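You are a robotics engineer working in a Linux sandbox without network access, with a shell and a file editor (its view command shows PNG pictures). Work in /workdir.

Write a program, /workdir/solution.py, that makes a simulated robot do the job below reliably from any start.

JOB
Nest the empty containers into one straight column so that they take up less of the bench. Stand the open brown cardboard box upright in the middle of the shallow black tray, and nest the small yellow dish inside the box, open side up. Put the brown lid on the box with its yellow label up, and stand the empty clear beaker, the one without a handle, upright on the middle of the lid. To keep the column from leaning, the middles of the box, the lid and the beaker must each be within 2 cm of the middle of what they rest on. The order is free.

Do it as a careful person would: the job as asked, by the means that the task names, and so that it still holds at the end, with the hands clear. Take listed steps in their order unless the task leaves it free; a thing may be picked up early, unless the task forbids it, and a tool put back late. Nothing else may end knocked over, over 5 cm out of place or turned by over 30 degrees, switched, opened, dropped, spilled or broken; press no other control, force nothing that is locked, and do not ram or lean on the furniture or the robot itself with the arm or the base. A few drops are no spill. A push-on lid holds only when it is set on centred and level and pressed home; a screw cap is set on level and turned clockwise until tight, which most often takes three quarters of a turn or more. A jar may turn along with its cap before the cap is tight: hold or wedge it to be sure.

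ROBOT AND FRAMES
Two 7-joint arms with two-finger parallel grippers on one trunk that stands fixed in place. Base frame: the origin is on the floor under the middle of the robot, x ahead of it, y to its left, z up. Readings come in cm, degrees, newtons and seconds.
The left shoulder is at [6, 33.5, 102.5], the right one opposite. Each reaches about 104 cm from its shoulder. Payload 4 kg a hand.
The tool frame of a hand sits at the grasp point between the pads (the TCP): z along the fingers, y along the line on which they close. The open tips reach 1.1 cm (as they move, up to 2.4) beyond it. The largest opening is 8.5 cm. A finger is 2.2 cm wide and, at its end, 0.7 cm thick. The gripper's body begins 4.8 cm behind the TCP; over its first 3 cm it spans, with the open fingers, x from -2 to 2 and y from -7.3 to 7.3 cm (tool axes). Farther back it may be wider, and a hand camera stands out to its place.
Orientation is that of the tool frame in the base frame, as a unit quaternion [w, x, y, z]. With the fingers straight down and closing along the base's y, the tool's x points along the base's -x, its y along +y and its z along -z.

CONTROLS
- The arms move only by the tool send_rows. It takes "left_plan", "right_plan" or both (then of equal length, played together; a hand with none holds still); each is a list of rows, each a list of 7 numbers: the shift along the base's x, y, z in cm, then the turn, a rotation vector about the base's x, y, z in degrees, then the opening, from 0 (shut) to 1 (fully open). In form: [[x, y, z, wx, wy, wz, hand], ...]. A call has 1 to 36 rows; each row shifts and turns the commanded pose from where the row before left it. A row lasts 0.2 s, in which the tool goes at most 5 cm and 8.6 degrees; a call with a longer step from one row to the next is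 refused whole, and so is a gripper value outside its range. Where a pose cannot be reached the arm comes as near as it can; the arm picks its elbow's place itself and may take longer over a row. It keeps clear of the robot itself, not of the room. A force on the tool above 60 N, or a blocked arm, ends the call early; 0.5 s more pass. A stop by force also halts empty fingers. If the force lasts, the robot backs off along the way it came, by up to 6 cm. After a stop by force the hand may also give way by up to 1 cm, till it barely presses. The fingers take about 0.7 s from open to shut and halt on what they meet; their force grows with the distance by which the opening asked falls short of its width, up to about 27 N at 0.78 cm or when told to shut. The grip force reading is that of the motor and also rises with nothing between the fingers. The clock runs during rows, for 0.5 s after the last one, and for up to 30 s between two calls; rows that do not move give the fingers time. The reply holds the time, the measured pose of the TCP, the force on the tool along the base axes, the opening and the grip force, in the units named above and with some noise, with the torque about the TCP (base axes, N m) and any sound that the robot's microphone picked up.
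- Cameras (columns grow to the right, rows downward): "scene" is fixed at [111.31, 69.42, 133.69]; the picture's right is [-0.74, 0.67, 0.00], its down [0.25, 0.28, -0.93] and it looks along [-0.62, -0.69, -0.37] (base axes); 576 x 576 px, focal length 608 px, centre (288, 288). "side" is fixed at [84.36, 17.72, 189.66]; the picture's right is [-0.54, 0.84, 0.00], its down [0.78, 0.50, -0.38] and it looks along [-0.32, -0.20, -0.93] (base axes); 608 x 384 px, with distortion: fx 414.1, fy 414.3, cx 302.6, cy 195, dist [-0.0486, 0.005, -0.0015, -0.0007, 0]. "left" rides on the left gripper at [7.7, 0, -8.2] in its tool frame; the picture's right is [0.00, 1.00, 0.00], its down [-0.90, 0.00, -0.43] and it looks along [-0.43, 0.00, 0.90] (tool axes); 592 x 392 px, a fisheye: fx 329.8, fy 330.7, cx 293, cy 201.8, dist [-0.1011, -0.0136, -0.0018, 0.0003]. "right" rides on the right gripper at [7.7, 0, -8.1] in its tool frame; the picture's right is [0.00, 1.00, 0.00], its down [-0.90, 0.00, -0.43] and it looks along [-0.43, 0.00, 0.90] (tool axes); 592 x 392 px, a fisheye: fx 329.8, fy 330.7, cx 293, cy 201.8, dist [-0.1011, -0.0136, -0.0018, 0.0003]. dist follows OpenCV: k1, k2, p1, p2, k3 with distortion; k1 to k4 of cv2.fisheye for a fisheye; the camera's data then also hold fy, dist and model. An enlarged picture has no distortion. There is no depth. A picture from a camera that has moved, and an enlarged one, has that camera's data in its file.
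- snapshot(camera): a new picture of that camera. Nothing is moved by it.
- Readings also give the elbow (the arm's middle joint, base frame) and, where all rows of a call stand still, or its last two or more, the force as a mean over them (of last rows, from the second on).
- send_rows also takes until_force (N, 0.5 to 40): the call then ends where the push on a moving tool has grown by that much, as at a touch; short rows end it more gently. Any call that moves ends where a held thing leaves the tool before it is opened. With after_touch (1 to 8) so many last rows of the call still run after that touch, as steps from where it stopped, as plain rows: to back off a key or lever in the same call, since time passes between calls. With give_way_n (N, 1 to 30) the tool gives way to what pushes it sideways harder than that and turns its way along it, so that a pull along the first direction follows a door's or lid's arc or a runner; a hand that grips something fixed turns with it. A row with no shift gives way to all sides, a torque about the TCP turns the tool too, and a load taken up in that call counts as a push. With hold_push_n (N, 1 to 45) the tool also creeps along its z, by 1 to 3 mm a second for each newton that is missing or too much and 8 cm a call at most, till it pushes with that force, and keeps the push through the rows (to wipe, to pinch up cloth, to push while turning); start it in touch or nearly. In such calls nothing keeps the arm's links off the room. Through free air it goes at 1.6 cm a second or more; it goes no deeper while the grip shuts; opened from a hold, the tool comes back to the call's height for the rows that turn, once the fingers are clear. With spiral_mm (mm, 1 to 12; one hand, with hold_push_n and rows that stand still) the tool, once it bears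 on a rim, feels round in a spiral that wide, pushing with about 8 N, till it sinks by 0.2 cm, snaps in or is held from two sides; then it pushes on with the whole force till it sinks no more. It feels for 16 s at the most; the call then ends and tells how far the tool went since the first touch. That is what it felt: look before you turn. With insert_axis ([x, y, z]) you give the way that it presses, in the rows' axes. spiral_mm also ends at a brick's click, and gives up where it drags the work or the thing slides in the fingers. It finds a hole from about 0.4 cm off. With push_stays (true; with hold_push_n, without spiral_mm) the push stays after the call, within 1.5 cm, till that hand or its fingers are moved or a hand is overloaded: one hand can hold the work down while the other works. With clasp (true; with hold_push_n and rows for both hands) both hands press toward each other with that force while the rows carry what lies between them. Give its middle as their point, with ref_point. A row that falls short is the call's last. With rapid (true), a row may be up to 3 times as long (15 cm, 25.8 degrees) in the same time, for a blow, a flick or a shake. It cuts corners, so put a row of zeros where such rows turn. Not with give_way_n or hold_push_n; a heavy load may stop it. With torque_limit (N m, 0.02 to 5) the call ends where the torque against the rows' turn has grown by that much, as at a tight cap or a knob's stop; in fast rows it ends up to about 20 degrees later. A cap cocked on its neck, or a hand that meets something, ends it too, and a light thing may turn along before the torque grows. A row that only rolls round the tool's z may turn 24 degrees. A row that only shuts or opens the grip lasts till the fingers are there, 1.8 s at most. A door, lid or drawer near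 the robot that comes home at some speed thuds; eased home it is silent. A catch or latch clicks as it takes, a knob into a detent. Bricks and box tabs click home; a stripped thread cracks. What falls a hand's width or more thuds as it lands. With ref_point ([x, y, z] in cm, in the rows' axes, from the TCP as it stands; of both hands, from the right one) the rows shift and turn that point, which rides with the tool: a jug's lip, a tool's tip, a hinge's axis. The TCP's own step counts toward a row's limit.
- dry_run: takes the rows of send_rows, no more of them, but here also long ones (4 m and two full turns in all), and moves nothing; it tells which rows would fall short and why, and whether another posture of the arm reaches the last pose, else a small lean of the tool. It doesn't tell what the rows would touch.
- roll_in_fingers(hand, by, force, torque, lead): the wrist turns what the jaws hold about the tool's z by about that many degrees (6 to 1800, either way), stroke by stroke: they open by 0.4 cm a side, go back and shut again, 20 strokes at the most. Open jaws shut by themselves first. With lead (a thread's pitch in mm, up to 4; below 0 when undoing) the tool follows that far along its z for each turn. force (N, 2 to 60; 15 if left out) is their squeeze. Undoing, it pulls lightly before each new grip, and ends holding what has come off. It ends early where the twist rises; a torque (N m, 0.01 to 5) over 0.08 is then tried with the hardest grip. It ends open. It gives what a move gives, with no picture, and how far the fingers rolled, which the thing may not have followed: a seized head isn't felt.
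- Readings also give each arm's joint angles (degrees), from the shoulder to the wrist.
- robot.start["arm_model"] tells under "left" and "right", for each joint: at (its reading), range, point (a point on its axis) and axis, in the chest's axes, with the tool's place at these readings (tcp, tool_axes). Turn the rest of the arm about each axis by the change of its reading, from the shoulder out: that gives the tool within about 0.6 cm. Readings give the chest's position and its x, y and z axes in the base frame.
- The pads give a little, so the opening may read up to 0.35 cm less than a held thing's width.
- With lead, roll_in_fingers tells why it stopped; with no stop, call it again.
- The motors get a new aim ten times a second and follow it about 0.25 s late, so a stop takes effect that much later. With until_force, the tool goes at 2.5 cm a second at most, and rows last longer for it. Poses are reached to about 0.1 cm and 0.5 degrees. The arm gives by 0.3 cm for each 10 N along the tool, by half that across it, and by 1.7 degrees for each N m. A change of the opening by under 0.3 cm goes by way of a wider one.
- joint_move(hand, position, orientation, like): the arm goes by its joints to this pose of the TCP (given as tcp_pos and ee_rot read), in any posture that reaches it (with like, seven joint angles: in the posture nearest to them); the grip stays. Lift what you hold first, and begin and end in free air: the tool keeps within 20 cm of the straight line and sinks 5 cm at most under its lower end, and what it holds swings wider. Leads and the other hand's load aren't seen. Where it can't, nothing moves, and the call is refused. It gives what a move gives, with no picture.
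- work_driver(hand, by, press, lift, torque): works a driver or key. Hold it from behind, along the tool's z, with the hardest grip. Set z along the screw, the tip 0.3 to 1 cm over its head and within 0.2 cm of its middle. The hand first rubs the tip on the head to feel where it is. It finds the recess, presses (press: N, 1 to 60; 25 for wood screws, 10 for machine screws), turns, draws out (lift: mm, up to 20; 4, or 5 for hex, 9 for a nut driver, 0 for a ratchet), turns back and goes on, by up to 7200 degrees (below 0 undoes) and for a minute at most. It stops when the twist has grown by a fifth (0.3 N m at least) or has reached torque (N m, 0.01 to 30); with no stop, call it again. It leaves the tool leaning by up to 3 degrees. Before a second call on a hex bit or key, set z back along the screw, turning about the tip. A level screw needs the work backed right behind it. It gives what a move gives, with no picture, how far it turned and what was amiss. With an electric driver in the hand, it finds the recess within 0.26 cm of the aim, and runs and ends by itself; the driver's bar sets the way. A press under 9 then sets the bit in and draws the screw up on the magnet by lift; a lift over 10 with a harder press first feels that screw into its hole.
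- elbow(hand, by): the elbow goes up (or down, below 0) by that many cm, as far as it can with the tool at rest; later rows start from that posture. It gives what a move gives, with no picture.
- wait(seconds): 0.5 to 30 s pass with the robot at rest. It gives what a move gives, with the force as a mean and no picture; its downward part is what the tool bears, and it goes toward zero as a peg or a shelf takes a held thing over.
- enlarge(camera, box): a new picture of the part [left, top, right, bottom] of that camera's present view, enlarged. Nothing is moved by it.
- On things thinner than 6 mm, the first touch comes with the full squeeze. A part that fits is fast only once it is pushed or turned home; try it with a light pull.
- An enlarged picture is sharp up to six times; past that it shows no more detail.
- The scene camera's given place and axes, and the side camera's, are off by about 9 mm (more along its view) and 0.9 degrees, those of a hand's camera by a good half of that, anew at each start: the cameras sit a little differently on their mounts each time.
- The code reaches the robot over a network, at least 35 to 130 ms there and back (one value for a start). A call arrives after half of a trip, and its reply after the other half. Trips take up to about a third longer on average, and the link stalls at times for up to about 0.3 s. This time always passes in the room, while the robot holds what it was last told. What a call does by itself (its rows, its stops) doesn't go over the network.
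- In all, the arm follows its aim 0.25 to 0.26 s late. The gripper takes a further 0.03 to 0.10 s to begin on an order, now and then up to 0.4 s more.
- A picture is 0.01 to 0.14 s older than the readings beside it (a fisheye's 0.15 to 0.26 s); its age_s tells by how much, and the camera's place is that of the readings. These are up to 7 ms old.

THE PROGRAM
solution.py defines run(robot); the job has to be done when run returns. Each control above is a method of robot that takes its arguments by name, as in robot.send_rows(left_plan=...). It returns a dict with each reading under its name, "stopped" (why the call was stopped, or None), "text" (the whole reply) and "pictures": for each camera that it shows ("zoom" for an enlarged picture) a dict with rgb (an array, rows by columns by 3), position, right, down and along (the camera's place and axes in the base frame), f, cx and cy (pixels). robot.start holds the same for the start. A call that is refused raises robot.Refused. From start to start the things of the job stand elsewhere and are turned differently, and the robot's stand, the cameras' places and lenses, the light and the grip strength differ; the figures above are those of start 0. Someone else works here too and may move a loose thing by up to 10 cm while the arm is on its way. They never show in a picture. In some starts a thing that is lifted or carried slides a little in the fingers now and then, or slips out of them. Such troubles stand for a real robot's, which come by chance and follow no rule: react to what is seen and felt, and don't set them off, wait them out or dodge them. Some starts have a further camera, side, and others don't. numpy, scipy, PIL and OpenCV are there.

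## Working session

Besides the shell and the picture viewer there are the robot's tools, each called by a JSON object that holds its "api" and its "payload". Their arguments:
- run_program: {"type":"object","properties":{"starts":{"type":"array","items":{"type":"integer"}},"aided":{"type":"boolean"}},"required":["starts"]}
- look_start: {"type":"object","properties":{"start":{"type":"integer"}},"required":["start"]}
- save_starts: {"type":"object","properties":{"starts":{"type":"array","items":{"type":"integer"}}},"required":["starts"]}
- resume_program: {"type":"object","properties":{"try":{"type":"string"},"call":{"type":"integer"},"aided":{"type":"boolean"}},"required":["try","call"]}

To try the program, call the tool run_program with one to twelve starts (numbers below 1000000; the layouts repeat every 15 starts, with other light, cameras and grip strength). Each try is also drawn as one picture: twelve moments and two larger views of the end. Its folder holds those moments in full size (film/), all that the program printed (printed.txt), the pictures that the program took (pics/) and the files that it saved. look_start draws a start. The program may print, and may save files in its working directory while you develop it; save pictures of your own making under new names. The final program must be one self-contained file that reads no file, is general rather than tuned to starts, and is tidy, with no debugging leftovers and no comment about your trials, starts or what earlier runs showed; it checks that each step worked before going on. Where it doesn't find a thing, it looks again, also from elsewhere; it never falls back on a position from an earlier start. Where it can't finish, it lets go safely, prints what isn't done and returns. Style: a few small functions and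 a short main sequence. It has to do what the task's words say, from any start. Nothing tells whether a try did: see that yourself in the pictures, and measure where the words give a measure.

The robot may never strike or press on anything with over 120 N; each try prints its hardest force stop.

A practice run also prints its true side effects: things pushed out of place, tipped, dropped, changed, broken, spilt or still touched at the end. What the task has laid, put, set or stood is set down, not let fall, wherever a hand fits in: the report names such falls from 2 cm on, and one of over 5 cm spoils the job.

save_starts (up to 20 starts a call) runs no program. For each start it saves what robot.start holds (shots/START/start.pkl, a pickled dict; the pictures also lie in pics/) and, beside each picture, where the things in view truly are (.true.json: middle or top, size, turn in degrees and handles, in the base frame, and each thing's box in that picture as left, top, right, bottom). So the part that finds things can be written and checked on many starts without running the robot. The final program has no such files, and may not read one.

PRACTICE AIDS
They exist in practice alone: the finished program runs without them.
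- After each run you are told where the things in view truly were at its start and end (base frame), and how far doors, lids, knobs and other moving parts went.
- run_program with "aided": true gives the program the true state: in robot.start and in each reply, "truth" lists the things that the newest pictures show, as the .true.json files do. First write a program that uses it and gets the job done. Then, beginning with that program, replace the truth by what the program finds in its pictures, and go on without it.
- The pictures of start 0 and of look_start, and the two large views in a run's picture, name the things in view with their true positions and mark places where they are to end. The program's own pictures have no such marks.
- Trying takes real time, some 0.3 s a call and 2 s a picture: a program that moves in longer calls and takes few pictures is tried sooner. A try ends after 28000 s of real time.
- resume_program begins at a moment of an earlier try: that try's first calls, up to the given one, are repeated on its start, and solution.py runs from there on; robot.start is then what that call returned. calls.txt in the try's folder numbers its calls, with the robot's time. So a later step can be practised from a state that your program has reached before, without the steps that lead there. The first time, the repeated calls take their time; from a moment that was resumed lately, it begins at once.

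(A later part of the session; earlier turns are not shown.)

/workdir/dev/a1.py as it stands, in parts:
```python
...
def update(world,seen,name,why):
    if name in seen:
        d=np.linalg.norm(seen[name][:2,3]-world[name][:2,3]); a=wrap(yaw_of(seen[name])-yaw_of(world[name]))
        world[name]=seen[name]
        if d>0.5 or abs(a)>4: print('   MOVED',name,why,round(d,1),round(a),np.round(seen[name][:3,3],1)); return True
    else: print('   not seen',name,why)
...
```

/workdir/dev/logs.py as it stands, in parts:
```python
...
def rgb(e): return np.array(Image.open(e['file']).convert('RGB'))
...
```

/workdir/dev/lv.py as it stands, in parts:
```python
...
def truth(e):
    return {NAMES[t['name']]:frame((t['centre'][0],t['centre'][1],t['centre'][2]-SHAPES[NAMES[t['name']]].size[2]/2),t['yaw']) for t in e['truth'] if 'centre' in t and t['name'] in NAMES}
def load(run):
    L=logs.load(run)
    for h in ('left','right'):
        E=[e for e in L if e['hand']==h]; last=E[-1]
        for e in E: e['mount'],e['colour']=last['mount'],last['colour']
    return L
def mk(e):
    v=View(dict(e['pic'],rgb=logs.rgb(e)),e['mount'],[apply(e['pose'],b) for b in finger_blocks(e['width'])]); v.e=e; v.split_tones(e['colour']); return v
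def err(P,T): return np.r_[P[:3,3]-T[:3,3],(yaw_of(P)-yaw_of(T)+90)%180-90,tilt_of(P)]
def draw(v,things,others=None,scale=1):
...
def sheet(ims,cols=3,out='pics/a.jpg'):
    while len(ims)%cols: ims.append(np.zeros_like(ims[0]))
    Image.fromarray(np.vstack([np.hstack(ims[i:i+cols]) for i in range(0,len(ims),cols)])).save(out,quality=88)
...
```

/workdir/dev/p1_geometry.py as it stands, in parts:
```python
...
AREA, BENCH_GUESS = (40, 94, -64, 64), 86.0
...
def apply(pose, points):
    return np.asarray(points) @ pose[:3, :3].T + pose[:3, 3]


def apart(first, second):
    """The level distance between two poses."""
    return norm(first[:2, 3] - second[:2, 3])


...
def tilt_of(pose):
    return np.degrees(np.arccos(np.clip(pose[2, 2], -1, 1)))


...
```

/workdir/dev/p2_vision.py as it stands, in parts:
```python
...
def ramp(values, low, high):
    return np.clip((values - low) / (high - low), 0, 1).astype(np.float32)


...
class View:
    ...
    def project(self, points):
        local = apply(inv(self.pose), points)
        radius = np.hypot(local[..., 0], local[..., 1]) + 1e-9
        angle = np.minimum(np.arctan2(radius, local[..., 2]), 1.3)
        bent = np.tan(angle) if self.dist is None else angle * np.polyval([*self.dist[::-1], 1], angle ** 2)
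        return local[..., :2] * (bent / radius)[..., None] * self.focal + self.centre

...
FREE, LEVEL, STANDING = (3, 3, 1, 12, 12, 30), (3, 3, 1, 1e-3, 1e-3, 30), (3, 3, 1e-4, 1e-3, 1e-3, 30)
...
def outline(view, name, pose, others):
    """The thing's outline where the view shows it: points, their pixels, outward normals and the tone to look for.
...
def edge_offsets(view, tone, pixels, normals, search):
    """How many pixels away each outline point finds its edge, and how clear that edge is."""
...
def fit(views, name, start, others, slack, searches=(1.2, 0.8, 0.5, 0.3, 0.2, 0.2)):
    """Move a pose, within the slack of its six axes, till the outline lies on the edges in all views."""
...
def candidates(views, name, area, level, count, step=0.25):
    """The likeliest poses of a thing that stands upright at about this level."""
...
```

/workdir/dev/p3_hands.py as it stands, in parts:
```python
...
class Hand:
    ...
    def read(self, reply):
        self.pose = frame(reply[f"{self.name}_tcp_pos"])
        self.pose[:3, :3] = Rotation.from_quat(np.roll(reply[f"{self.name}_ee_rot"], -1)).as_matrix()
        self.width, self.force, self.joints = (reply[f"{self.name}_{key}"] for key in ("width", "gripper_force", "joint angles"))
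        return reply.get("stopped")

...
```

```bash
cd /workdir/dev && cat p4_job.py
```

```text
# ---------------------------------------------------------------- the bench

class Bench:
    """Where the things are, and how the hands get about among them and look at them."""

    def __init__(self, robot):
        self.hands = [Hand(robot, "left"), Hand(robot, "right")]
        self.busy = None
        self.height, self.free_spots = BENCH_GUESS, []
        self.things, self.unsure = {}, set()

    def seat(self, name):
        """The pose that a thing has in the column."""
        base, height, _ = COLUMN[name]
        return self.things[base] @ frame((0, 0, height))

    def placed(self, name):
        base, _, tolerance = COLUMN[name]
        if name in self.unsure or name not in self.things or base not in self.things:
            return False
        offset = inv(self.seat(name)) @ self.things[name]
        return norm(offset[:2, 3]) < tolerance and abs(offset[2, 3]) < 0.35 and tilt_of(self.things[name]) < 5

    def clearance(self, points, apart_from):
        return min([gap(name, pose, points) for name, pose in self.things.items() if name not in apart_from], default=9)

    def rise(self, points, margin, load=None):
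        """How far points must go up to clear the bench and the things by a margin."""
        rises = [0, self.height + margin - points[:, 2].min()]
        for name, pose in self.things.items():
            beside, above = outside(name, pose, points)
            if name != load and beside.min() < margin:
                rises.append(margin - above[beside < margin].min())
        return max(rises)

    def route(self, hand, goals):
        """The way through the goals, raised where it would come near a thing, and what it costs."""
        poses, points = hand.steps(goals, 2.0, 10.0, eased=False), hand.points()
        way = np.cumsum([0, *(apart(a, b) + norm(rotation_between(a, b)) / 6 for a, b in zip(poses, poses[1:]))])
        margins = np.minimum(0.5 + 0.35 * np.minimum(way, way[-1] - way), 1.8 if hand.load else 3.5)
        rises = np.array([self.rise(apply(pose, points), margin, hand.load) for pose, margin in zip(poses, margins)])
        rises = (rises - 0.7 * abs(way[:, None] - way)).max(1)
        poses = [shifted(pose, z=rise) for pose, rise in zip(poses, rises)]
        out_of_reach = max(0, -min(map(hand.spare_reach, poses)))
        return [*poses, goals[-1]], way[-1] + 12 * rises.max() + 40 * out_of_reach, rises.max() > 3.5 or out_of_reach

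    def travel(self, hand, goal):
        """Go to a pose clear of all things: round them rather than high over them, and within reach."""
        if self.busy not in (None, hand):
            self.park(self.busy)
        self.busy = hand
        poses, cost, awkward = self.route(hand, [goal])
        middle = (coordinates(hand.aim) + coordinates(goal)) / 2
        for x, y in itertools.product((-12, -6, 0, 6), (-12, -6, 0, 6, 12)) if awkward else []:
            detour, detour_cost, _ = self.route(hand, [shifted(hand_frame(*middle), x, y), goal])
            if detour_cost < cost:
                poses, cost = detour, detour_cost
        hand.move(*poses, step=2.5 if hand.load else 4.5)

    def park(self, hand):
        x, y, height, heading, lean = SURVEY[-1]
        hand.opening = FULL_OPENING
        self.travel(hand, hand_frame(x, hand.side * y, self.height + height, heading, lean))
        if abs(hand.joints[0]) > 90:
            hand.unwind(hand.aim)
        self.busy = None

    def look_from(self, hand, pose):
        """A picture from this pose, or from as near to it as the arm can safely get."""
        hand.opening = FULL_OPENING
        pose = shifted(pose, z=self.rise(apply(pose, hand.points()), 3.5))
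        for _ in range(25):
            if hand.spare_reach(pose) < 0.5:
                pose = shifted(pose, *frame(yaw=hand.bearing(pose))[:2, 0] * -1)
        self.travel(hand, shifted(pose, z=self.rise(apply(pose, hand.points()), 3.5)))
        return hand.look()

    def sweep(self, hand, spread):
        """Pictures of the hand's half of the bench; with spread, from farther out and higher up."""
        return [self.look_from(hand, hand_frame(x + 4 * spread, hand.side * y * (1 + 0.15 * spread),
                                                self.height + height + 2 * spread, hand.side * heading, lean))
                for x, y, height, heading, lean in SURVEY]

    def calibrate(self, hand):
        """Learn the camera's mounting, the bench's colour and its height; returns the pictures used."""
        views = []
        for spread in range(3):
            views += self.sweep(hand, spread)
            hand.bench_colour = bench_colour_in(views)
            for view in views:
                view.split_tones(hand.bench_colour)
            found = calibration(views, (*AREA[:2], *sorted((-15 * hand.side, 60 * hand.side))), self.height)
            if found:
                hand.mount, self.height = found
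                return views
        raise Trouble(f"the {hand.name} camera's views of the bench do not agree")

    def survey(self):
        """Calibrate both cameras and find the things and the bare places on the bench."""
        for hand in self.hands:
            x, y, height, heading, lean = SURVEY[0]
            hand.unwind(hand_frame(x, hand.side * (y + 10), self.height + height, hand.side * heading, lean))
        views = [view for hand in self.hands for view in self.calibrate(hand)]
        for name in SHAPES:
            self.find(views, name, AREA)
        grid = ground(AREA, self.height, 1.0)
        bare = cv2.blur(top_view(views, [view.bare.astype(np.float32) for view in views], grid), (3, 3))
        roomy = cv2.erode((bare > 0.45).astype(np.uint8), cv2.getStructuringElement(cv2.MORPH_ELLIPSE, (15, 15)), borderValue=0)
        self.free_spots = [frame(spot) for spot in grid[::3, ::3][roomy[::3, ::3] > 0]]

    def find(self, views, name, area):
        """Search the views for a thing and note its pose; returns whether it was found."""
        known = [self.things[name]] if name in self.things else []
        pose = best_fit(views, name, itertools.chain(known, guesses(views, name, area, self.height)), self.things, self.height)
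        if pose is None:
            return False
        if tilt_of(pose) < 4.5:
            pose = fit(views, name, frame(pose[:3, 3], yaw_of(pose)), self.things, LEVEL)
            seated = name in COLUMN and COLUMN[name][0] in self.things and apart(pose, self.seat(name)) < 2.5
            drop = pose[2, 3] - (self.seat(name)[2, 3] if seated else self.height)
            if abs(drop) < 0.35:
                pose = fit(views, name, shifted(pose, z=-drop), self.things, STANDING)
        self.things[name] = turned_to_spout(views, pose) if name == "beaker" else pose
        self.unsure.discard(name)
        return True

    def closed(self):
        """Whether the lid lies where only the box in the tray can hold it up."""
        if not all(name in self.things for name in ("tray", "box", "dish", "lid")):
            return False
        offset = inv(self.things["tray"] @ frame((0, 0, COLUMN["box"][1] + COLUMN["lid"][1]))) @ self.things["lid"]
        return norm(offset[:2, 3]) < 2.5 and abs(offset[2, 3]) < 0.35 and tilt_of(offset) < 4.5

    def close_look(self, name, height):
        """Look at a thing's last known place from two sides, and update it and its neighbours."""
        place = self.things[name]
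        hand = max(self.hands, key=lambda hand: hand.side * place[1, 3] + 16 * (hand is self.busy))
        heading, aside = hand.bearing(place), 10 if name == "beaker" else 7
        above = frame(place[:3, 3], heading)
        poses = [above @ hand_frame(-6.5, side * aside, SHAPES[name].size[2] + height, 0, 25) for side in (1, -1)]
        views = [self.look_from(hand, pose) for pose in sorted(poses, key=lambda pose: apart(pose, hand.aim))]
        x, y, _ = place[:3, 3]
        area = (x - 22, x + 22, y - 22, y + 22)
        for other, pose in list(self.things.items()):
            hidden = self.closed() and other in ("box", "dish")
            if other != name and apart(pose, place) < 16 and not hidden:
                self.find(views, other, area)
        found = self.find(views, name, area)
        if self.closed():
            shift = (self.things["lid"] - self.things["box"])[:2, 3]
            self.things.update({inner: shifted(self.things[inner], *shift) for inner in ("box", "dish")})
        return found and apart(self.things[name], place) < 4

    def locate(self, name):
        """Make sure where a thing is: from close by, then from higher up, then from all over the bench."""
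        self.unsure.add(name)
        for spread in range(3):
            if name in self.things and any(self.close_look(name, height) for height in (9, 10, 15)):
                return
            self.find([view for hand in self.hands for view in self.sweep(hand, spread)], name, AREA)
        self.unsure.add(name)
        raise Trouble(f"the {name} is not to be seen")

    def confirm(self, view, name, tolerance):
        """Check in one picture that a thing still stands where it did, and refine its place."""
        before = self.things[name]
        pose = fit([view], name, before, self.things, STANDING, (0.7, 0.5, 0.3, 0.2))
        shift = norm(apply(pose, thing_points(name)) - apply(before, thing_points(name)), axis=1).max()
        if shift > tolerance or agreement([view], name, pose, self.things) < 0.45:
            self.unsure.add(name)
            raise Trouble(f"the {name} is not where it was")
        return pose


# ---------------------------------------------------------------- the steps

def goals_in_column(bench, name):
    """The poses that would do for a thing in the column; the dish leaves room for a finger at one end."""
    places = (0.8, -0.8) if name == "dish" else (0,)
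    yaws = range(0, 360, 20 if name == "beaker" else 180)
    return [bench.seat(name) @ frame((place, 0, 0), yaw) for place in places for yaw in yaws]


def goals_aside(bench, name):
    """Poses on the nearest bare places of the bench, well away from the other things."""
    others = [pose for other, pose in bench.things.items() if other != name]
    spots = sorted(bench.free_spots, key=lambda spot: apart(spot, bench.things[name])
                   + 10 * max(0, 16 - min((apart(spot, pose) for pose in others), default=16)))
    return [spot @ frame(yaw=yaw) for spot in spots[:5] for yaw in range(0, 360, 90)]


def merit(bench, hand, name, pose, opening):
    """How good a tool pose is for gripping a thing or letting it go; minus infinity if it will not do."""
    reach = min(hand.spare_reach(pose), hand.spare_reach(shifted(pose, z=overlap(name) + 3)))
    if reach < 0 or hand.side * pose[1, 3] < -16:
        return -np.inf
    points = apply(pose, hand_points(opening))
    room = bench.clearance(points, [name])
    if room < 0.15 or points[:, 2].min() < bench.height + 0.1:
        return -np.inf
    return min(reach, 4) + 3 * min(room, 0.5) + min(room, 2.5) - 0.01 * abs(yaw_of(pose)) + 0.02 * hand.side * pose[1, 3]


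def best_goal(bench, hand, name, goals, hold):
    """The merit of the goal where the hand can best let go, and that goal."""
    return max(((merit(bench, hand, name, goal @ inv(hold), release_opening(GRIPS[name].width)), goal) for goal in goals),
               key=lambda option: option[0], default=(-np.inf, None))


def release_opening(width):
    return FULL_OPENING if width > 4 else width + 0.5


def plan(bench, name, goals):
    """The best hand, grasp and goal for moving a thing, or None."""
    best, best_merit = None, -np.inf
    for hand, (grasp, drawback) in itertools.product(bench.hands, grasps(name)):
        total = merit(bench, hand, name, bench.things[name] @ grasp, GRIPS[name].opening) - drawback
        if total > -np.inf:
            at_goal, goal = best_goal(bench, hand, name, goals, inv(grasp))
            if total + at_goal > best_merit:
                best, best_merit = (hand, grasp, goal), total + at_goal
    return best


def pick(bench, hand, name, grasp):
    """Grip a thing, checking on the way down that it has not been moved, and lift it."""
    def tool(height):
        return bench.things[name] @ frame((0, 0, height)) @ grasp

    hand.opening = GRIPS[name].opening
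    bench.travel(hand, tool(overlap(name) + 1.8))
    bench.things[name] = bench.confirm(hand.look(), name, 0.6)
    hand.move(tool(overlap(name) + 0.8))
    bench.unsure.add(name)
    if hand.move(tool(0), step=0.4, touch=3) and norm((hand.pose - tool(0))[:3, 3]) > 0.4:
        raise Trouble(f"the fingers met something on the way to the {name}")
    bench.things[name] = bench.confirm(hand.look(), name, 0.6)
    hand.squeeze(name)
    hand.load, hand.hold = name, inv(hand.pose) @ bench.things[name]
    hand.move(shifted(hand.aim, z=max(2.5, overlap(name) + 0.8)))


def check_hold(bench, hand):
    """Look at the load and note how it sits in the fingers now; returns the picture."""
    view = hand.look()
    hand.check_load()
    pose = best = hand.pose @ hand.hold
    best_share = -1
    for slide in (0, 1, 2):
        fitted = fit([view], hand.load, shifted(pose, z=-slide), {}, HELD)
        share = agreement([view], hand.load, fitted, {})
        if share > best_share + 0.1:
            best, best_share = fitted, share
    if best_share > 0.4:
        hand.hold = inv(hand.pose) @ best
    bench.things[hand.load] = hand.pose @ hand.hold
    return view


def release(bench, hand):
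    """Open the fingers just enough and draw them up clear."""
    if hand.load:
        bench.things[hand.load] = hand.pose @ hand.hold
    hand.load = None
    hand.grip(max(hand.opening, release_opening(hand.width)))
    hand.move(shifted(hand.aim, z=np.clip(bench.rise(apply(hand.aim, hand.points()), 1.5), 2, 8)), step=2)


def put(bench, hand, goal):
    """Carry the load to a pose, set it down there by feel and let go."""
    name, in_column = hand.load, apart(goal, bench.things["tray"]) < 4
    above = shifted(goal, z=bench.rise(apply(goal, thing_points(name)), 1.5, name))
    bench.travel(hand, above @ inv(hand.hold))
    view = check_hold(bench, hand)
    if in_column:
        bench.confirm(view, "lid" if name == "beaker" else "tray", 0.7)
        bench.unsure.add(COLUMN[name][0])
    if in_column and name == "lid":
        first, *rest = [pose @ inv(hand.hold) for pose in lid_path(goal, hand)]
        hand.move(first, step=1, turn=3)
        hand.move(*rest, step=0.15, turn=0.8, touch=3)
    else:
        hand.move(shifted(above, z=-0.5) @ inv(hand.hold), step=1, turn=3)
    touched = hand.move(shifted(goal, z=-1.8) @ inv(hand.hold), step=0.2, touch=5 if name == "lid" else 2.5)
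    if not touched or in_column and (hand.pose @ hand.hold - goal)[2, 3] > (0.45 if name == "lid" else 1.2):
        hand.move(shifted(hand.aim, z=(above - hand.pose @ hand.hold)[2, 3]), step=1)
        raise Trouble(f"the {name} did not come to rest at the right height")
    if in_column:
        bench.unsure.discard(COLUMN[name][0])
    release(bench, hand)


def transfer(bench, name, goals):
    """Move a thing to one of the goals; returns False if no grasp will do."""
    choice = plan(bench, name, goals)
    if choice:
        hand, grasp, goal = choice
        pick(bench, hand, name, grasp)
        put(bench, hand, goal)
    return bool(choice)


def let_go(bench):
    """After trouble: set down whatever is still held on a bare place, and draw the hand clear."""
    hand = bench.busy
    if hand and hand.load and hand.grips(hand.load):
        try:
            check_hold(bench, hand)
            goal = best_goal(bench, hand, hand.load, goals_aside(bench, hand.load), hand.hold)[1]
            if goal is not None:
                return put(bench, hand, goal)
        except Trouble as trouble:
            print(f"While setting it down: {trouble}")
        if hand.grips(hand.load):
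            hand.move(shifted(hand.aim, z=bench.height - 1 - (hand.pose @ hand.hold)[2, 3]), step=0.3, touch=2.5)
    if hand:
        release(bench, hand)


def advance(bench, name):
    """Look where a thing is and, unless it is in its place, bring it there or clear the way for that."""
    for base in ("tray", COLUMN[name][0]):
        if base in bench.unsure or base not in bench.things:
            bench.locate(base)
    bench.locate(name)
    if bench.placed(name) or not all(map(bench.placed, itertools.takewhile(name.__ne__, COLUMN))):
        return
    later = list(COLUMN)[list(COLUMN).index(name) + 1:]
    near = sorted((other for other in later if other in bench.things and apart(bench.things[other], bench.things[name]) < 14),
                  key=lambda other: -bench.things[other][2, 3])
    covered = any(other != "dish" and apart(bench.things[other], bench.things[name]) < 6 for other in near)
    if covered or not (transfer(bench, name, goals_in_column(bench, name)) or transfer(bench, name, goals_aside(bench, name))):
        if near:
            bench.locate(near[0])
        if not (near and transfer(bench, near[0], goals_aside(bench, near[0]))):
            raise Trouble(f"there is no way to grip the {name}")


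def run(robot):
    bench = Bench(robot)
    try:
        bench.survey()
        for _ in range(24):
            name = next((name for name in COLUMN if not bench.placed(name)), None)
            if name is None:
                break
            try:
                advance(bench, name)
            except Trouble as trouble:
                print(f"Trying again: {trouble}")
                let_go(bench)
        if bench.busy:
            bench.park(bench.busy)
    except (Trouble, robot.Refused) as trouble:
        print(f"Giving up: {trouble}")
    missing = [f"the {name} is not in its place" for name in COLUMN if not bench.placed(name)]
    print("Not done: " + "; ".join(missing) if missing else "The column stands.")
```

```bash
cd /workdir && cat dev/logs.py dev/t_sunk.py; ls runs | tail -30; python3 - <<'E'
exec(open('dev/lv.py').read().split("if __name__")[0])
for r in ('008_start0','010_start5','010_start9','008_start5'):
    L=load(r); print(r,len(L))
    print([(i,e['tag']) for i,e in enumerate(L) if 'beaker' in e['tag']])
E
```

```text
import pickle,glob,numpy as np,re
from PIL import Image
def load(run):
    L=pickle.load(open(f'{run}/log.pkl','rb'))
    fs=[f for f in sorted(glob.glob(f'{run}/pics/*.png'),key=lambda f:int(f.split('/')[-1].split('_')[0])) if not f.split('/')[-1].startswith('000_')]
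    assert len(fs)==len(L),(len(fs),len(L))
    for e,f in zip(L,fs): e['file']=f
    return L
def rgb(e): return np.array(Image.open(e['file']).convert('RGB'))
if __name__=='__main__':
    import sys
    from PIL import ImageDraw
    L=load(sys.argv[1]); pat=sys.argv[2]; sc=float(sys.argv[3]) if len(sys.argv)>3 else 1
    E=[(i,e) for i,e in enumerate(L) if re.search(pat,f"{i} {e['tag']}")]
    w,h=int(592*sc),int(392*sc); cols=max(1,1800//w); cols=min(cols,len(E))
    M=Image.new('RGB',(w*cols,h*((len(E)+cols-1)//cols)))
    for k,(i,e) in enumerate(E):
        im=Image.open(e['file']).convert('RGB'); im.thumbnail((w,h)); ImageDraw.Draw(im).text((3,3),f"{i} {e['tag']} {e['hand']} t{e['clock']}",fill=(255,0,255)); M.paste(im,(k%cols*w,k//cols*h))
    M.save('pics/a.jpg',quality=90)
exec(open('dev/lv.py').read().split("if __name__")[0])
for run,idx in (('runs/008_start0',(20,28,34)),('runs/010_start5',(20,28)),('runs/010_start9',(25,32,34,44))):
  L=load(run)
  for i in idx:
    V=[mk(L[i]),mk(L[i+1])]; T=truth(L[i]); T.update(truth(L[i+1]))
    for n in ('box','dish'):
        if n in T and apart(T[n],T['tray'])<3:
            P=best_fit(V,n,[shifted(T[n],0.4,-0.3,0.2)],T,86)
            if P is None: print(i,n,'none'); continue
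            Q=fit(V,n,frame(P[:3,3],yaw_of(P)),T,LEVEL); S=fit(V,n,shifted(Q,z=T[n][2,3]-Q[2,3]),T,STANDING)
            print(run[-6:],i,n,err(P,T[n]),err(Q,T[n]),err(S,T[n]),'%.2f'%agreement(V,n,S,T))
002_start0
003_start0
004_start0
005_start0
005_start5
005_start6
006_start0
006_start1
006_start5
006_start6
007_start0
007_start5
008_start0
008_start5
009_start0
009_start1
009_start5
009_start6
010_start5
010_start9Traceback (most recent call last):
  File "<stdin>", line 3, in <module>
  File "<string>", line 10, in load
  File "/workdir/dev/logs.py", line 4, in load
    L=pickle.load(open(f'{run}/log.pkl','rb'))
                  ~~~~^^^^^^^^^^^^^^^^^^^^^^^
FileNotFoundError: [Errno 2] No such file or directory: '008_start0/log.pkl'
```

```bash
cd /workdir && ls runs/*/log.pkl; python3 - <<'E'
exec(open('dev/lv.py').read().split("if __name__")[0])
for r in ('008_start0','010_start5','010_start9','008_start5','009_start0','009_start1','009_start5','009_start6'):
    try: L=load('runs/'+r)
    except Exception as ex: print(r,repr(ex)); continue
    print(r,len(L))
    print([(i,e['tag']) for i,e in enumerate(L) if 'beaker' in e['tag']])
E
python3 dev/lv.py truth runs/010_start9 0 1 2 3 4 5 86 87 88
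```

```text
runs/002_start0/log.pkl
runs/003_start0/log.pkl
runs/004_start0/log.pkl
runs/005_start0/log.pkl
runs/005_start5/log.pkl
runs/005_start6/log.pkl
runs/006_start0/log.pkl
runs/006_start1/log.pkl
runs/006_start5/log.pkl
runs/006_start6/log.pkl
runs/007_start0/log.pkl
runs/007_start5/log.pkl
runs/008_start0/log.pkl
runs/008_start5/log.pkl
runs/010_start5/log.pkl
runs/010_start9/log.pkl
008_start0 151
[]
010_start5 118
[]
010_start9 115
[(54, 'locate beaker'), (55, 'locate beaker'), (56, 'locate beaker'), (57, 'locate beaker'), (58, 'locate beaker'), (59, 'locate beaker'), (60, 'locate beaker'), (61, 'locate beaker'), (62, 'locate beaker'), (63, 'locate beaker'), (64, 'locate beaker'), (65, 'locate beaker'), (66, 'locate beaker'), (67, 'locate beaker'), (68, 'locate beaker'), (69, 'locate beaker'), (70, 'locate beaker'), (71, 'locate beaker'), (72, 'locate beaker'), (73, 'locate beaker'), (74, 'locate beaker'), (75, 'locate beaker'), (76, 'pick beaker'), (77, 'pick beaker'), (78, 'pick beaker'), (79, 'locate beaker'), (80, 'locate beaker'), (81, 'pick beaker'), (82, 'pick beaker'), (83, 'pick beaker'), (84, 'put beaker'), (85, 'put beaker'), (86, 'put beaker'), (89, 'locate beaker'), (90, 'locate beaker'), (91, 'pick beaker'), (92, 'pick beaker'), (93, 'pick beaker'), (94, 'put beaker'), (95, 'put beaker'), (96, 'put beaker'), (99, 'locate beaker'), (100, 'locate beaker'), (101, 'pick beaker'), (102, 'pick beaker'), (103, 'pick beaker'), (104, 'put beaker'), (105, 'put beaker'), (106, 'put beaker'), (109, 'locate beaker'), (110, 'locate beaker'), (111, 'pick beaker'), (112, 'pick beaker'), (113, 'pick beaker'), (114, 'put beaker')]
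008_start5 328
[]
009_start0 FileNotFoundError(2, 'No such file or directory')
009_start1 FileNotFoundError(2, 'No such file or directory')
009_start5 FileNotFoundError(2, 'No such file or directory')
009_start6 FileNotFoundError(2, 'No such file or directory')
```

View /workdir/pics/a.jpg

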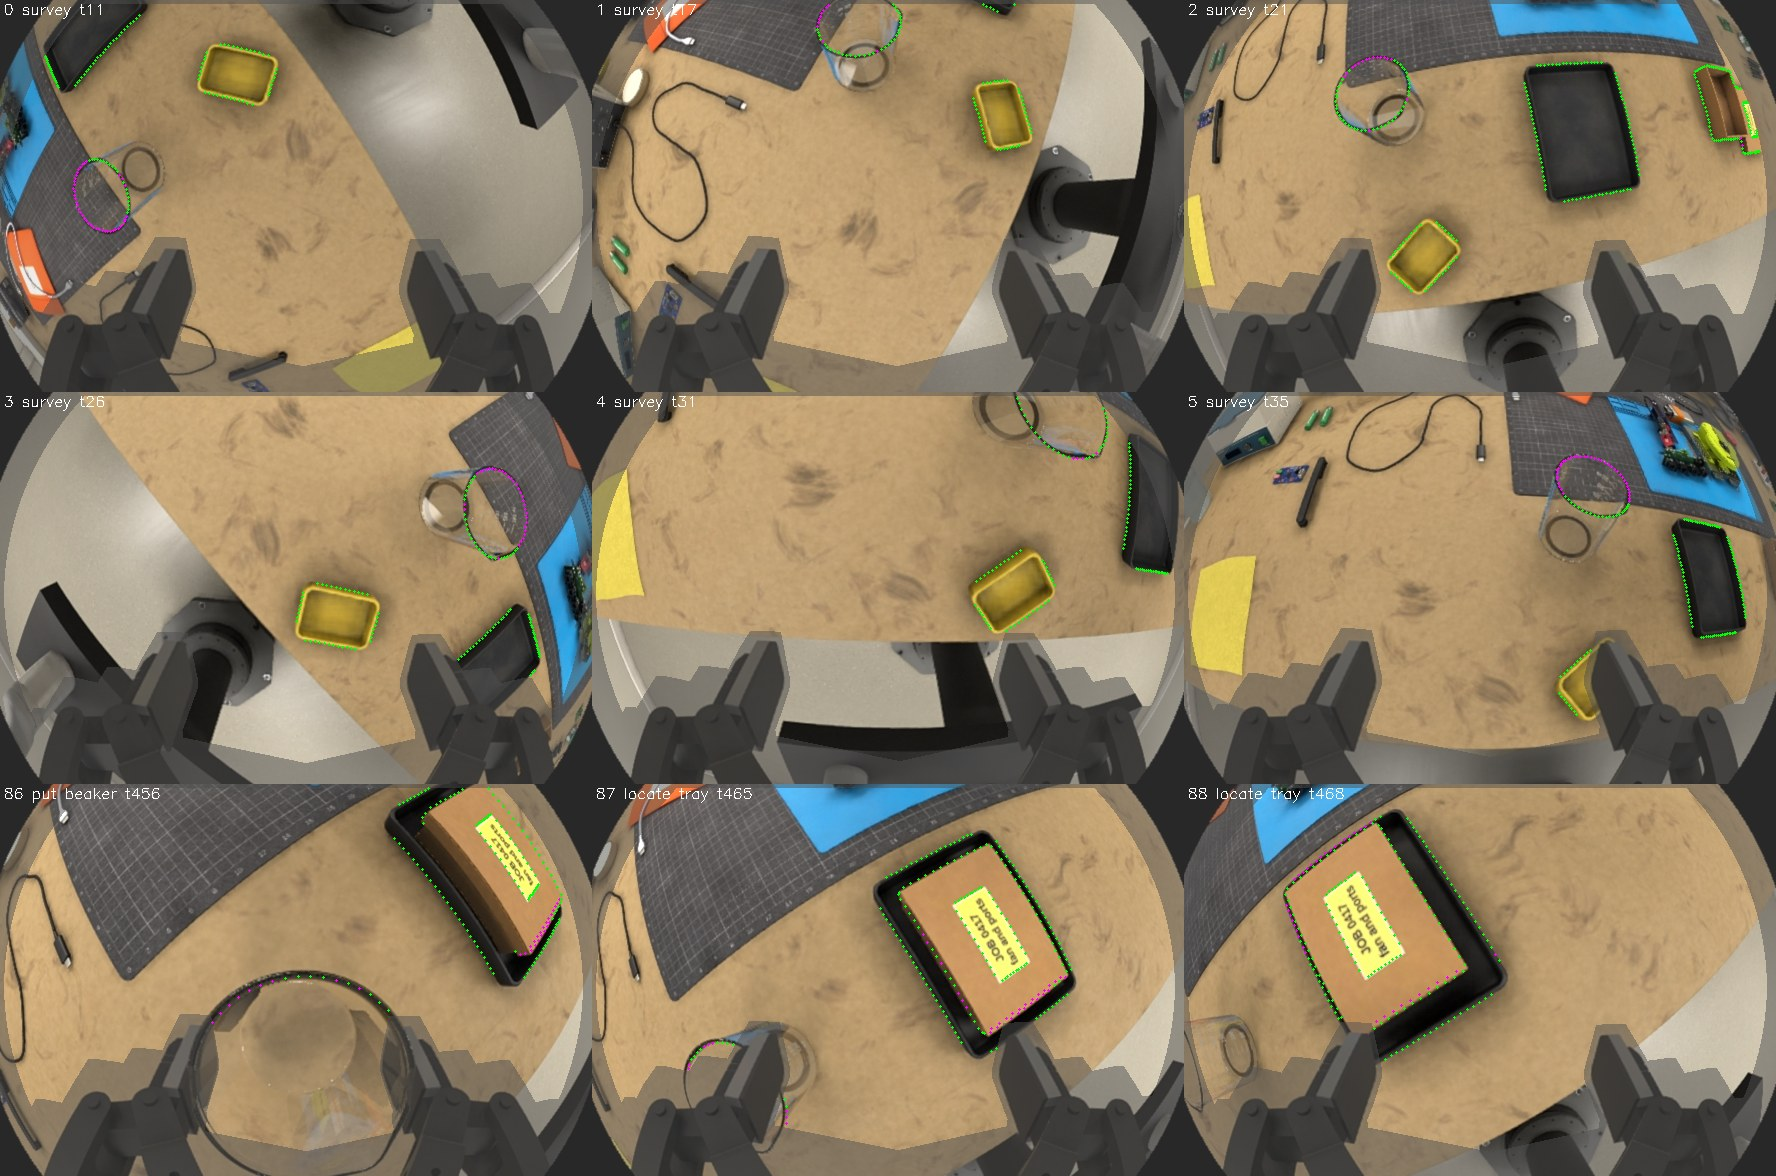

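```bash
cd /workdir && python3 - <<'E'
exec(open('dev/lv.py').read().split("if __name__")[0])
L=load('runs/010_start9')
ims=[]
for i in (0,3,5,54,55,74,75,79,80,89,90,99):
    e=L[i]; v=mk(e); T=truth(e)
    if 'beaker' not in T: continue
    c=v.project(apply(T['beaker'],[(0,0,6)]))[0].astype(int)
    im=cv2.copyMakeBorder(logs.rgb(e),200,200,200,200,0)
    r=100
    im=cv2.resize(im[c[1]+200-r:c[1]+200+r,c[0]+200-r:c[0]+200+r],(420,420),interpolation=cv2.INTER_CUBIC)
    cv2.putText(im,f"{i} {T['beaker'][:3,3]}",(3,14),0,0.5,(255,255,255)); ims.append(im)
sheet(ims,4)
E
```

```text
(no output)
```

View /workdir/pics/a.jpg

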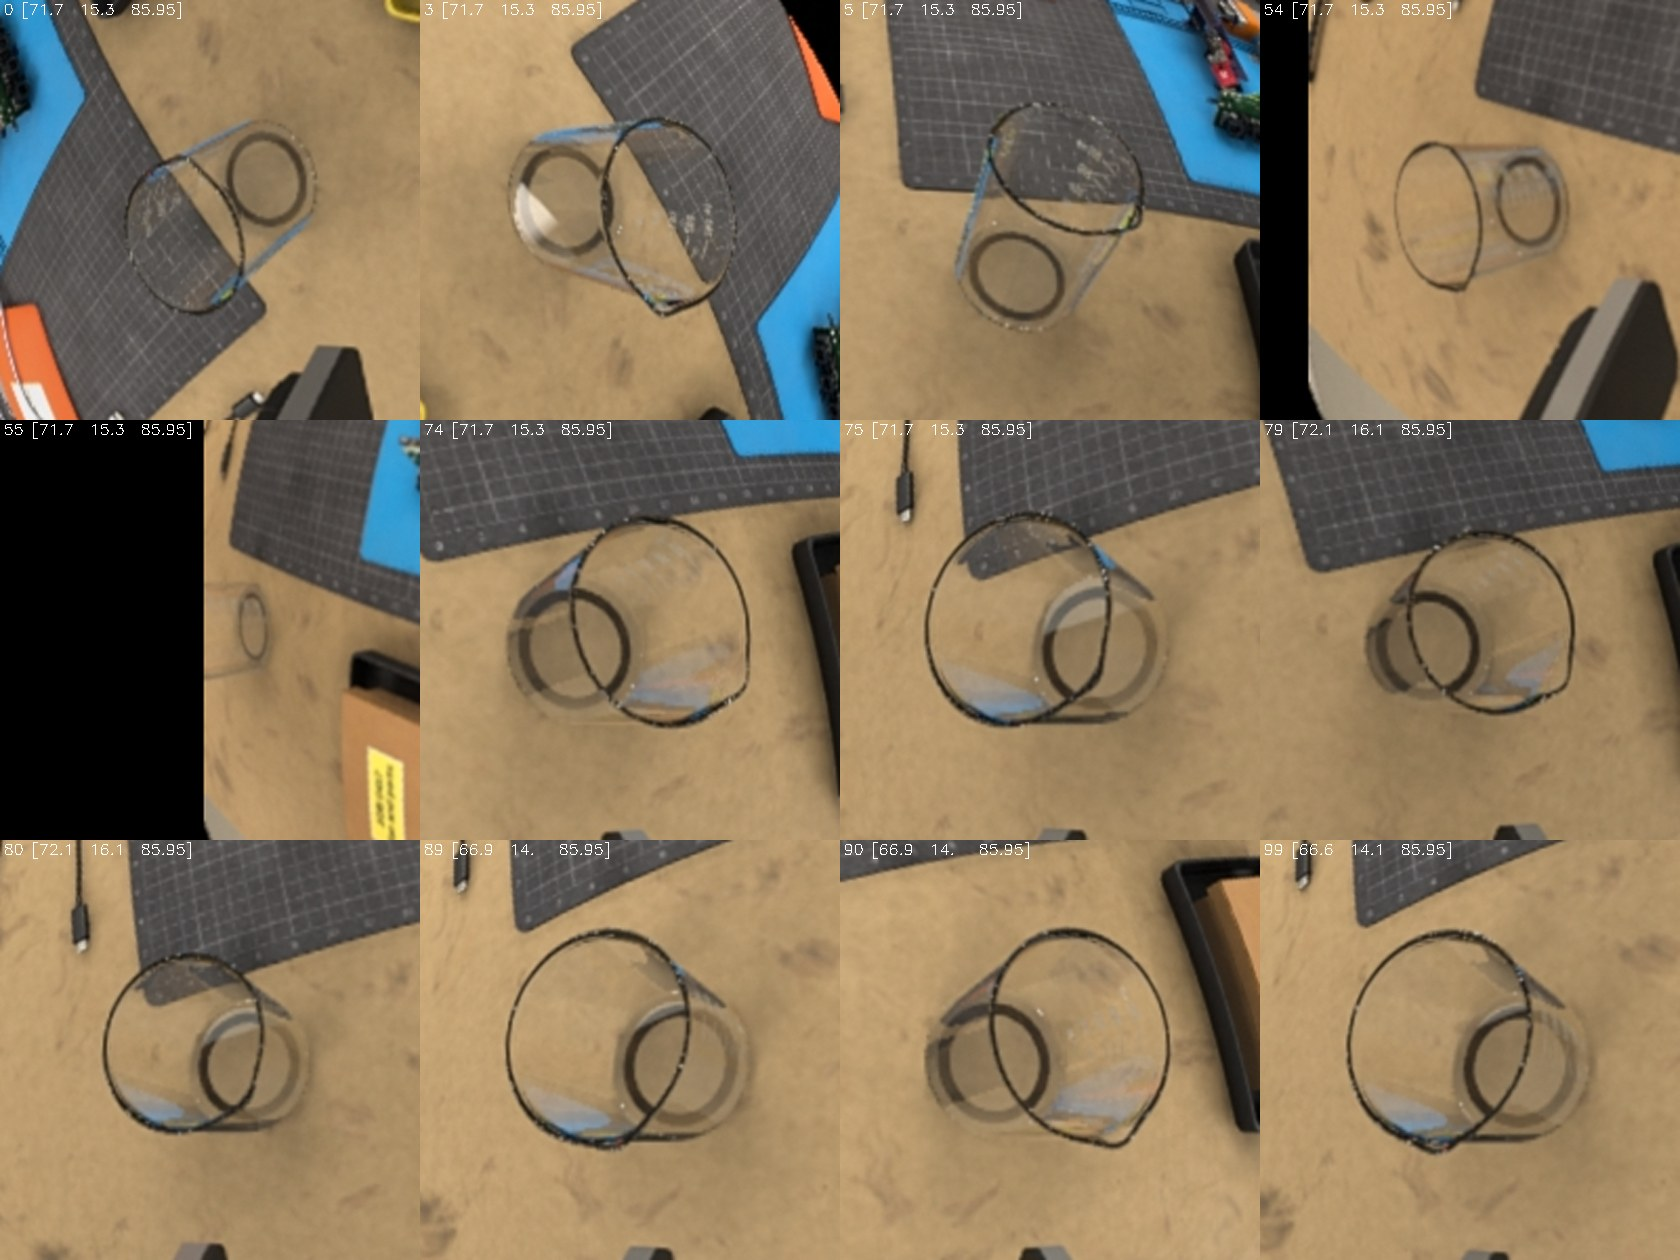

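```bash
cd /workdir && cat > dev/t_beak.py <<'E'
exec(open('dev/lv.py').read().split("if __name__")[0])
def retone(v,mode):
    line=v.linear['line']
    if mode==0: v.tones['line']=ramp(line,0.08,0.35)
    if mode==1: v.tones['line']=ramp(line-1.5*cv2.blur(line,(25,25)),0.03,0.3)
    if mode==2: v.tones['line']=ramp(line/(0.15+4*cv2.blur(line,(25,25))),0.25,0.9)
def agr(views,pose,tol,others={}):
    H,C=[],[]
    for v in views:
        _,px,nm,tone=outline(v,'beaker',pose,others)
        if len(px):
            def hit(s):
                o,c=edge_offsets(v,tone,px+s*nm,nm,4); return (c>0.35)&(abs(o)<tol)
            H+=list(hit(0)); C+=list((hit(9)*1.0+hit(-9))/2)
    n=max(len(H),12 if len(views)==1 else 66)
    return sum(H)/n,sum(C)/n
sets=[('010_start9',range(14)),('010_start5',range(14)),('008_start0',range(14)),('008_start5',range(14))]+[('010_start9',(i,i+1)) for i in (54,56,58,74,79,89,99,109)]
Ls={r:load('runs/'+r) for r in set(s[0] for s in sets)}
for r,idx in sets:
    L=Ls[r]; V=[mk(L[i]) for i in idx]; T={}
    for i in idx: T.update(truth(L[i]))
    if 'beaker' not in T: T['beaker']=truth(L[0])['beaker']
    for mode in (0,1,2):
        for v in V: retone(v,mode)
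        tr=None; fa=[]; rank=None
        for k,s in enumerate([p for lv in (0,3) for p in candidates(V,'beaker',AREA,86+lv,5)]):
            P=fit(V,'beaker',fit(V,'beaker',s,{},STANDING,(1.2,0.8)),{},FREE)
            a=(*agr(V,P,2.5),*agr(V,P,1.5))
            if apart(P,T['beaker'])<1:
                if tr is None: tr=a; rank=k; e=err(P,T['beaker'])
            else: fa.append(a)
        fa=np.array(fa) if fa else np.zeros((1,4))
        print(r,idx[0],mode,'true',rank,None if tr is None else (np.array([tr[0],tr[0]-tr[1],tr[2],tr[2]-tr[3]]),e[[0,1,2,4]]),'false',np.array([fa[:,0].max(),(fa[:,0]-fa[:,1]).max(),fa[:,2].max(),(fa[:,2]-fa[:,3]).max()]))
E
python3 dev/t_beak.py | sed 's/array//g'
```

```text
010_start9 0 0 true 0 (([0.78, 0.73, 0.74, 0.71]), ([ 0.24,  0.04, -0.02,  0.93])) false [0.76 0.63 0.63 0.54]
010_start9 0 1 true 0 (([0.7 , 0.67, 0.66, 0.65]), ([ 0.2 ,  0.04, -0.03,  0.69])) false [0.66 0.6  0.51 0.46]
010_start9 0 2 true 0 (([0.71, 0.69, 0.68, 0.66]), ([ 0.22,  0.02, -0.02,  0.85])) false [0.61 0.55 0.47 0.43]
010_start5 0 0 true 0 (([0.86, 0.77, 0.82, 0.76]), ([ 0.21,  0.12, -0.03,  0.8 ])) false [0.64 0.42 0.47 0.35]
010_start5 0 1 true 0 (([0.81, 0.77, 0.77, 0.75]), ([ 0.18,  0.11, -0.03,  0.69])) false [0.41 0.36 0.38 0.36]
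010_start5 0 2 true 0 (([0.8 , 0.77, 0.77, 0.75]), ([ 0.19,  0.15, -0.04,  0.66])) false [0.41 0.37 0.33 0.31]
008_start0 0 0 true 0 (([0.87, 0.83, 0.82, 0.79]), ([ 0.01,  0.05, -0.04,  0.46])) false [0.52 0.38 0.38 0.35]
008_start0 0 1 true 0 (([0.84, 0.82, 0.79, 0.78]), ([-0.  , -0.  , -0.05,  0.43])) false [0.46 0.37 0.38 0.33]
008_start0 0 2 true 0 (([0.86, 0.83, 0.81, 0.79]), ([ 0.01,  0.09, -0.01,  0.71])) false [0.45 0.36 0.36 0.33]
008_start5 0 0 true 0 (([0.88, 0.81, 0.84, 0.79]), ([ 0.2 ,  0.11, -0.04,  0.77])) false [0.62 0.55 0.5  0.45]
008_start5 0 1 true 0 (([0.83, 0.79, 0.78, 0.76]), ([ 0.18,  0.1 , -0.05,  0.69])) false [0.4  0.35 0.34 0.33]
008_start5 0 2 true 0 (([0.81, 0.78, 0.77, 0.75]), ([ 0.17,  0.12, -0.05,  0.59])) false [0.61 0.58 0.52 0.51]
010_start9 54 0 true 0 (([0.74, 0.7 , 0.74, 0.72]), ([0.12, 0.04, 0.02, 0.44])) false [0.64 0.61 0.55 0.54]
010_start9 54 1 true 0 (([0.73, 0.7 , 0.73, 0.71]), ([ 0.14, -0.  ,  0.02,  0.64])) false [0.64 0.6  0.55 0.54]
010_start9 54 2 true 0 (([0.79, 0.76, 0.77, 0.76]), ([ 0.07,  0.18, -0.02,  0.34])) false [0.62 0.58 0.55 0.53]
010_start9 56 0 true None None false [0.91 0.91 0.91 0.91]
010_start9 56 1 true None None false [0.91 0.91 0.91 0.91]
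010_start9 56 2 true None None false [0.91 0.91 0.91 0.91]
010_start9 58 0 true None None false [0.49 0.41 0.39 0.36]
010_start9 58 1 true None None false [0.18 0.16 0.15 0.14]
010_start9 58 2 true None None false [0. 0. 0. 0.]
010_start9 74 0 true 0 (([0.93, 0.89, 0.84, 0.82]), ([0.2 , 0.1 , 0.02, 0.65])) false [0.65 0.63 0.48 0.48]
010_start9 74 1 true 0 (([0.88, 0.86, 0.81, 0.79]), ([0.21, 0.1 , 0.02, 0.7 ])) false [0.65 0.63 0.48 0.48]
010_start9 74 2 true 0 (([0.85, 0.84, 0.77, 0.75]), ([0.22, 0.11, 0.02, 0.69])) false [0.64 0.62 0.47 0.46]
010_start9 79 0 true 0 (([0.95, 0.9 , 0.89, 0.85]), ([0.1 , 0.17, 0.01, 0.05])) false [0.54 0.5  0.41 0.38]
010_start9 79 1 true 0 (([0.93, 0.92, 0.88, 0.88]), ([0.14, 0.18, 0.01, 0.22])) false [0.5  0.47 0.4  0.37]
010_start9 79 2 true 0 (([0.9 , 0.89, 0.85, 0.85]), ([0.15, 0.17, 0.01, 0.27])) false [0.5  0.47 0.39 0.37]
010_start9 89 0 true 0 (([0.96, 0.93, 0.93, 0.9 ]), ([0.24, 0.02, 0.05, 0.35])) false [0.71 0.7  0.56 0.55]
010_start9 89 1 true 0 (([0.96, 0.93, 0.93, 0.9 ]), ([0.24, 0.03, 0.05, 0.33])) false [0.71 0.7  0.53 0.52]
010_start9 89 2 true 0 (([0.95, 0.93, 0.92, 0.9 ]), ([0.25, 0.02, 0.05, 0.42])) false [0.7  0.69 0.52 0.52]
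010_start9 99 0 true 0 (([0.92, 0.9 , 0.9 , 0.89]), ([ 0.24, -0.03,  0.05,  0.71])) false [0.7  0.68 0.53 0.53]
010_start9 99 1 true 0 (([0.92, 0.91, 0.91, 0.9 ]), ([ 0.24, -0.02,  0.05,  0.68])) false [0.68 0.67 0.52 0.51]
010_start9 99 2 true 0 (([0.91, 0.9 , 0.88, 0.88]), ([ 0.29, -0.04,  0.05,  1.04])) false [0.68 0.67 0.52 0.51]
010_start9 109 0 true 0 (([0.93, 0.9 , 0.88, 0.85]), ([ 0.15, -0.05,  0.06,  0.5 ])) false [0.71 0.7  0.58 0.58]
010_start9 109 1 true 0 (([0.93, 0.92, 0.87, 0.86]), ([ 0.16, -0.04,  0.06,  0.5 ])) false [0.71 0.7  0.55 0.55]
010_start9 109 2 true 0 (([0.91, 0.9 , 0.85, 0.85]), ([ 0.17, -0.05,  0.06,  0.56])) false [0.7  0.68 0.52 0.51]
```

```bash
cd /workdir && cat > dev/t_b2.py <<'E'
exec(open('dev/t_beak.py').read().split("sets=")[0])
L=load('runs/010_start9'); ims=[]
for idx in ((56,57),(89,90),(54,55)):
    V=[mk(L[i]) for i in idx]
    for v in V: retone(v,1)
    R=[]
    for k,s in enumerate([p for lv in (0,3) for p in candidates(V,'beaker',AREA,86+lv,5)]):
        P=fit(V,'beaker',fit(V,'beaker',s,{},STANDING,(1.2,0.8)),{},FREE); R.append((agr(V,P,2.5)[0],P))
        print(idx,k,np.array(agr(V,P,2.5)),P[:3,3],round(tilt_of(P)),[len(outline(v,'beaker',P,{})[0]) for v in V])
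    R=[r for r in R if idx[0]==56 or apart(r[1],truth(L[idx[0]])['beaker'])>1]
    P=max(R,key=lambda r:r[0])[1]
    ims+=[draw(v,{'beaker':P}) for v in V]
sheet(ims,2)
E
python3 dev/t_b2.py
```

```text
(56, 57) 0 [0.47 0.11] [ 85.72 -57.86  86.  ] 9 [60, 0]
(56, 57) 1 [0.26 0.04] [ 87.71 -52.96  86.15] 4 [60, 0]
(56, 57) 2 [0.91 0.  ] [87.99  8.69 86.29] 35 [0, 60]
(56, 57) 3 [0.38 0.08] [ 91.96 -53.15  86.21] 5 [60, 0]
(56, 57) 4 [0.36 0.08] [ 91.19 -49.71  89.08] 2 [60, 0]
(56, 57) 5 [0.5  0.16] [ 87.22 -53.67  89.47] 13 [60, 0]
(56, 57) 6 [0.91 0.  ] [87.24  4.53 89.29] 35 [0, 60]
(56, 57) 7 [0.53 0.23] [ 91.01 -53.61  88.98] 15 [60, 0]
(89, 90) 0 [0.96 0.03] [67.14 14.03 86.  ] 0 [60, 60]
(89, 90) 1 [0.52 0.03] [80.45 34.25 86.9 ] 4 [0, 60]
(89, 90) 2 [0.38 0.04] [77.11 27.54 84.77] 13 [54, 60]
(89, 90) 3 [0.35 0.07] [83.58 35.2  87.28] 18 [0, 60]
(89, 90) 4 [0.37 0.05] [83.82 25.05 85.21] 20 [33, 40]
(89, 90) 5 [0.71 0.01] [80.59 30.1  90.99] 19 [0, 54]
(89, 90) 6 [0.38 0.02] [76.07 22.84 89.77] 6 [31, 45]
(89, 90) 7 [0.25 0.04] [66.13  0.1  88.94] 8 [60, 23]
(54, 55) 0 [0.73 0.02] [71.84 15.3  85.97] 1 [60, 0]
(54, 55) 1 [0.48 0.11] [ 84.48 -57.47  85.99] 8 [0, 60]
(54, 55) 2 [0.55 0.06] [84.15 26.28 86.31] 6 [57, 0]
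(54, 55) 3 [0.59 0.03] [90.69 17.54 86.21] 14 [60, 0]
(54, 55) 4 [0.3  0.06] [90.08 25.06 86.11] 3 [52, 0]
(54, 55) 5 [0.48 0.06] [84.21 21.69 89.18] 2 [54, 0]
(54, 55) 6 [0.38 0.03] [ 90.6  -49.2   89.13] 3 [0, 60]
(54, 55) 7 [0.3  0.07] [69.57 -5.57 89.02] 2 [60, 33]
(54, 55) 8 [0.64 0.04] [89.05 14.   89.17] 16 [60, 0]
(54, 55) 9 [0.26 0.04] [ 86.93 -48.72  89.04] 4 [0, 60]
```

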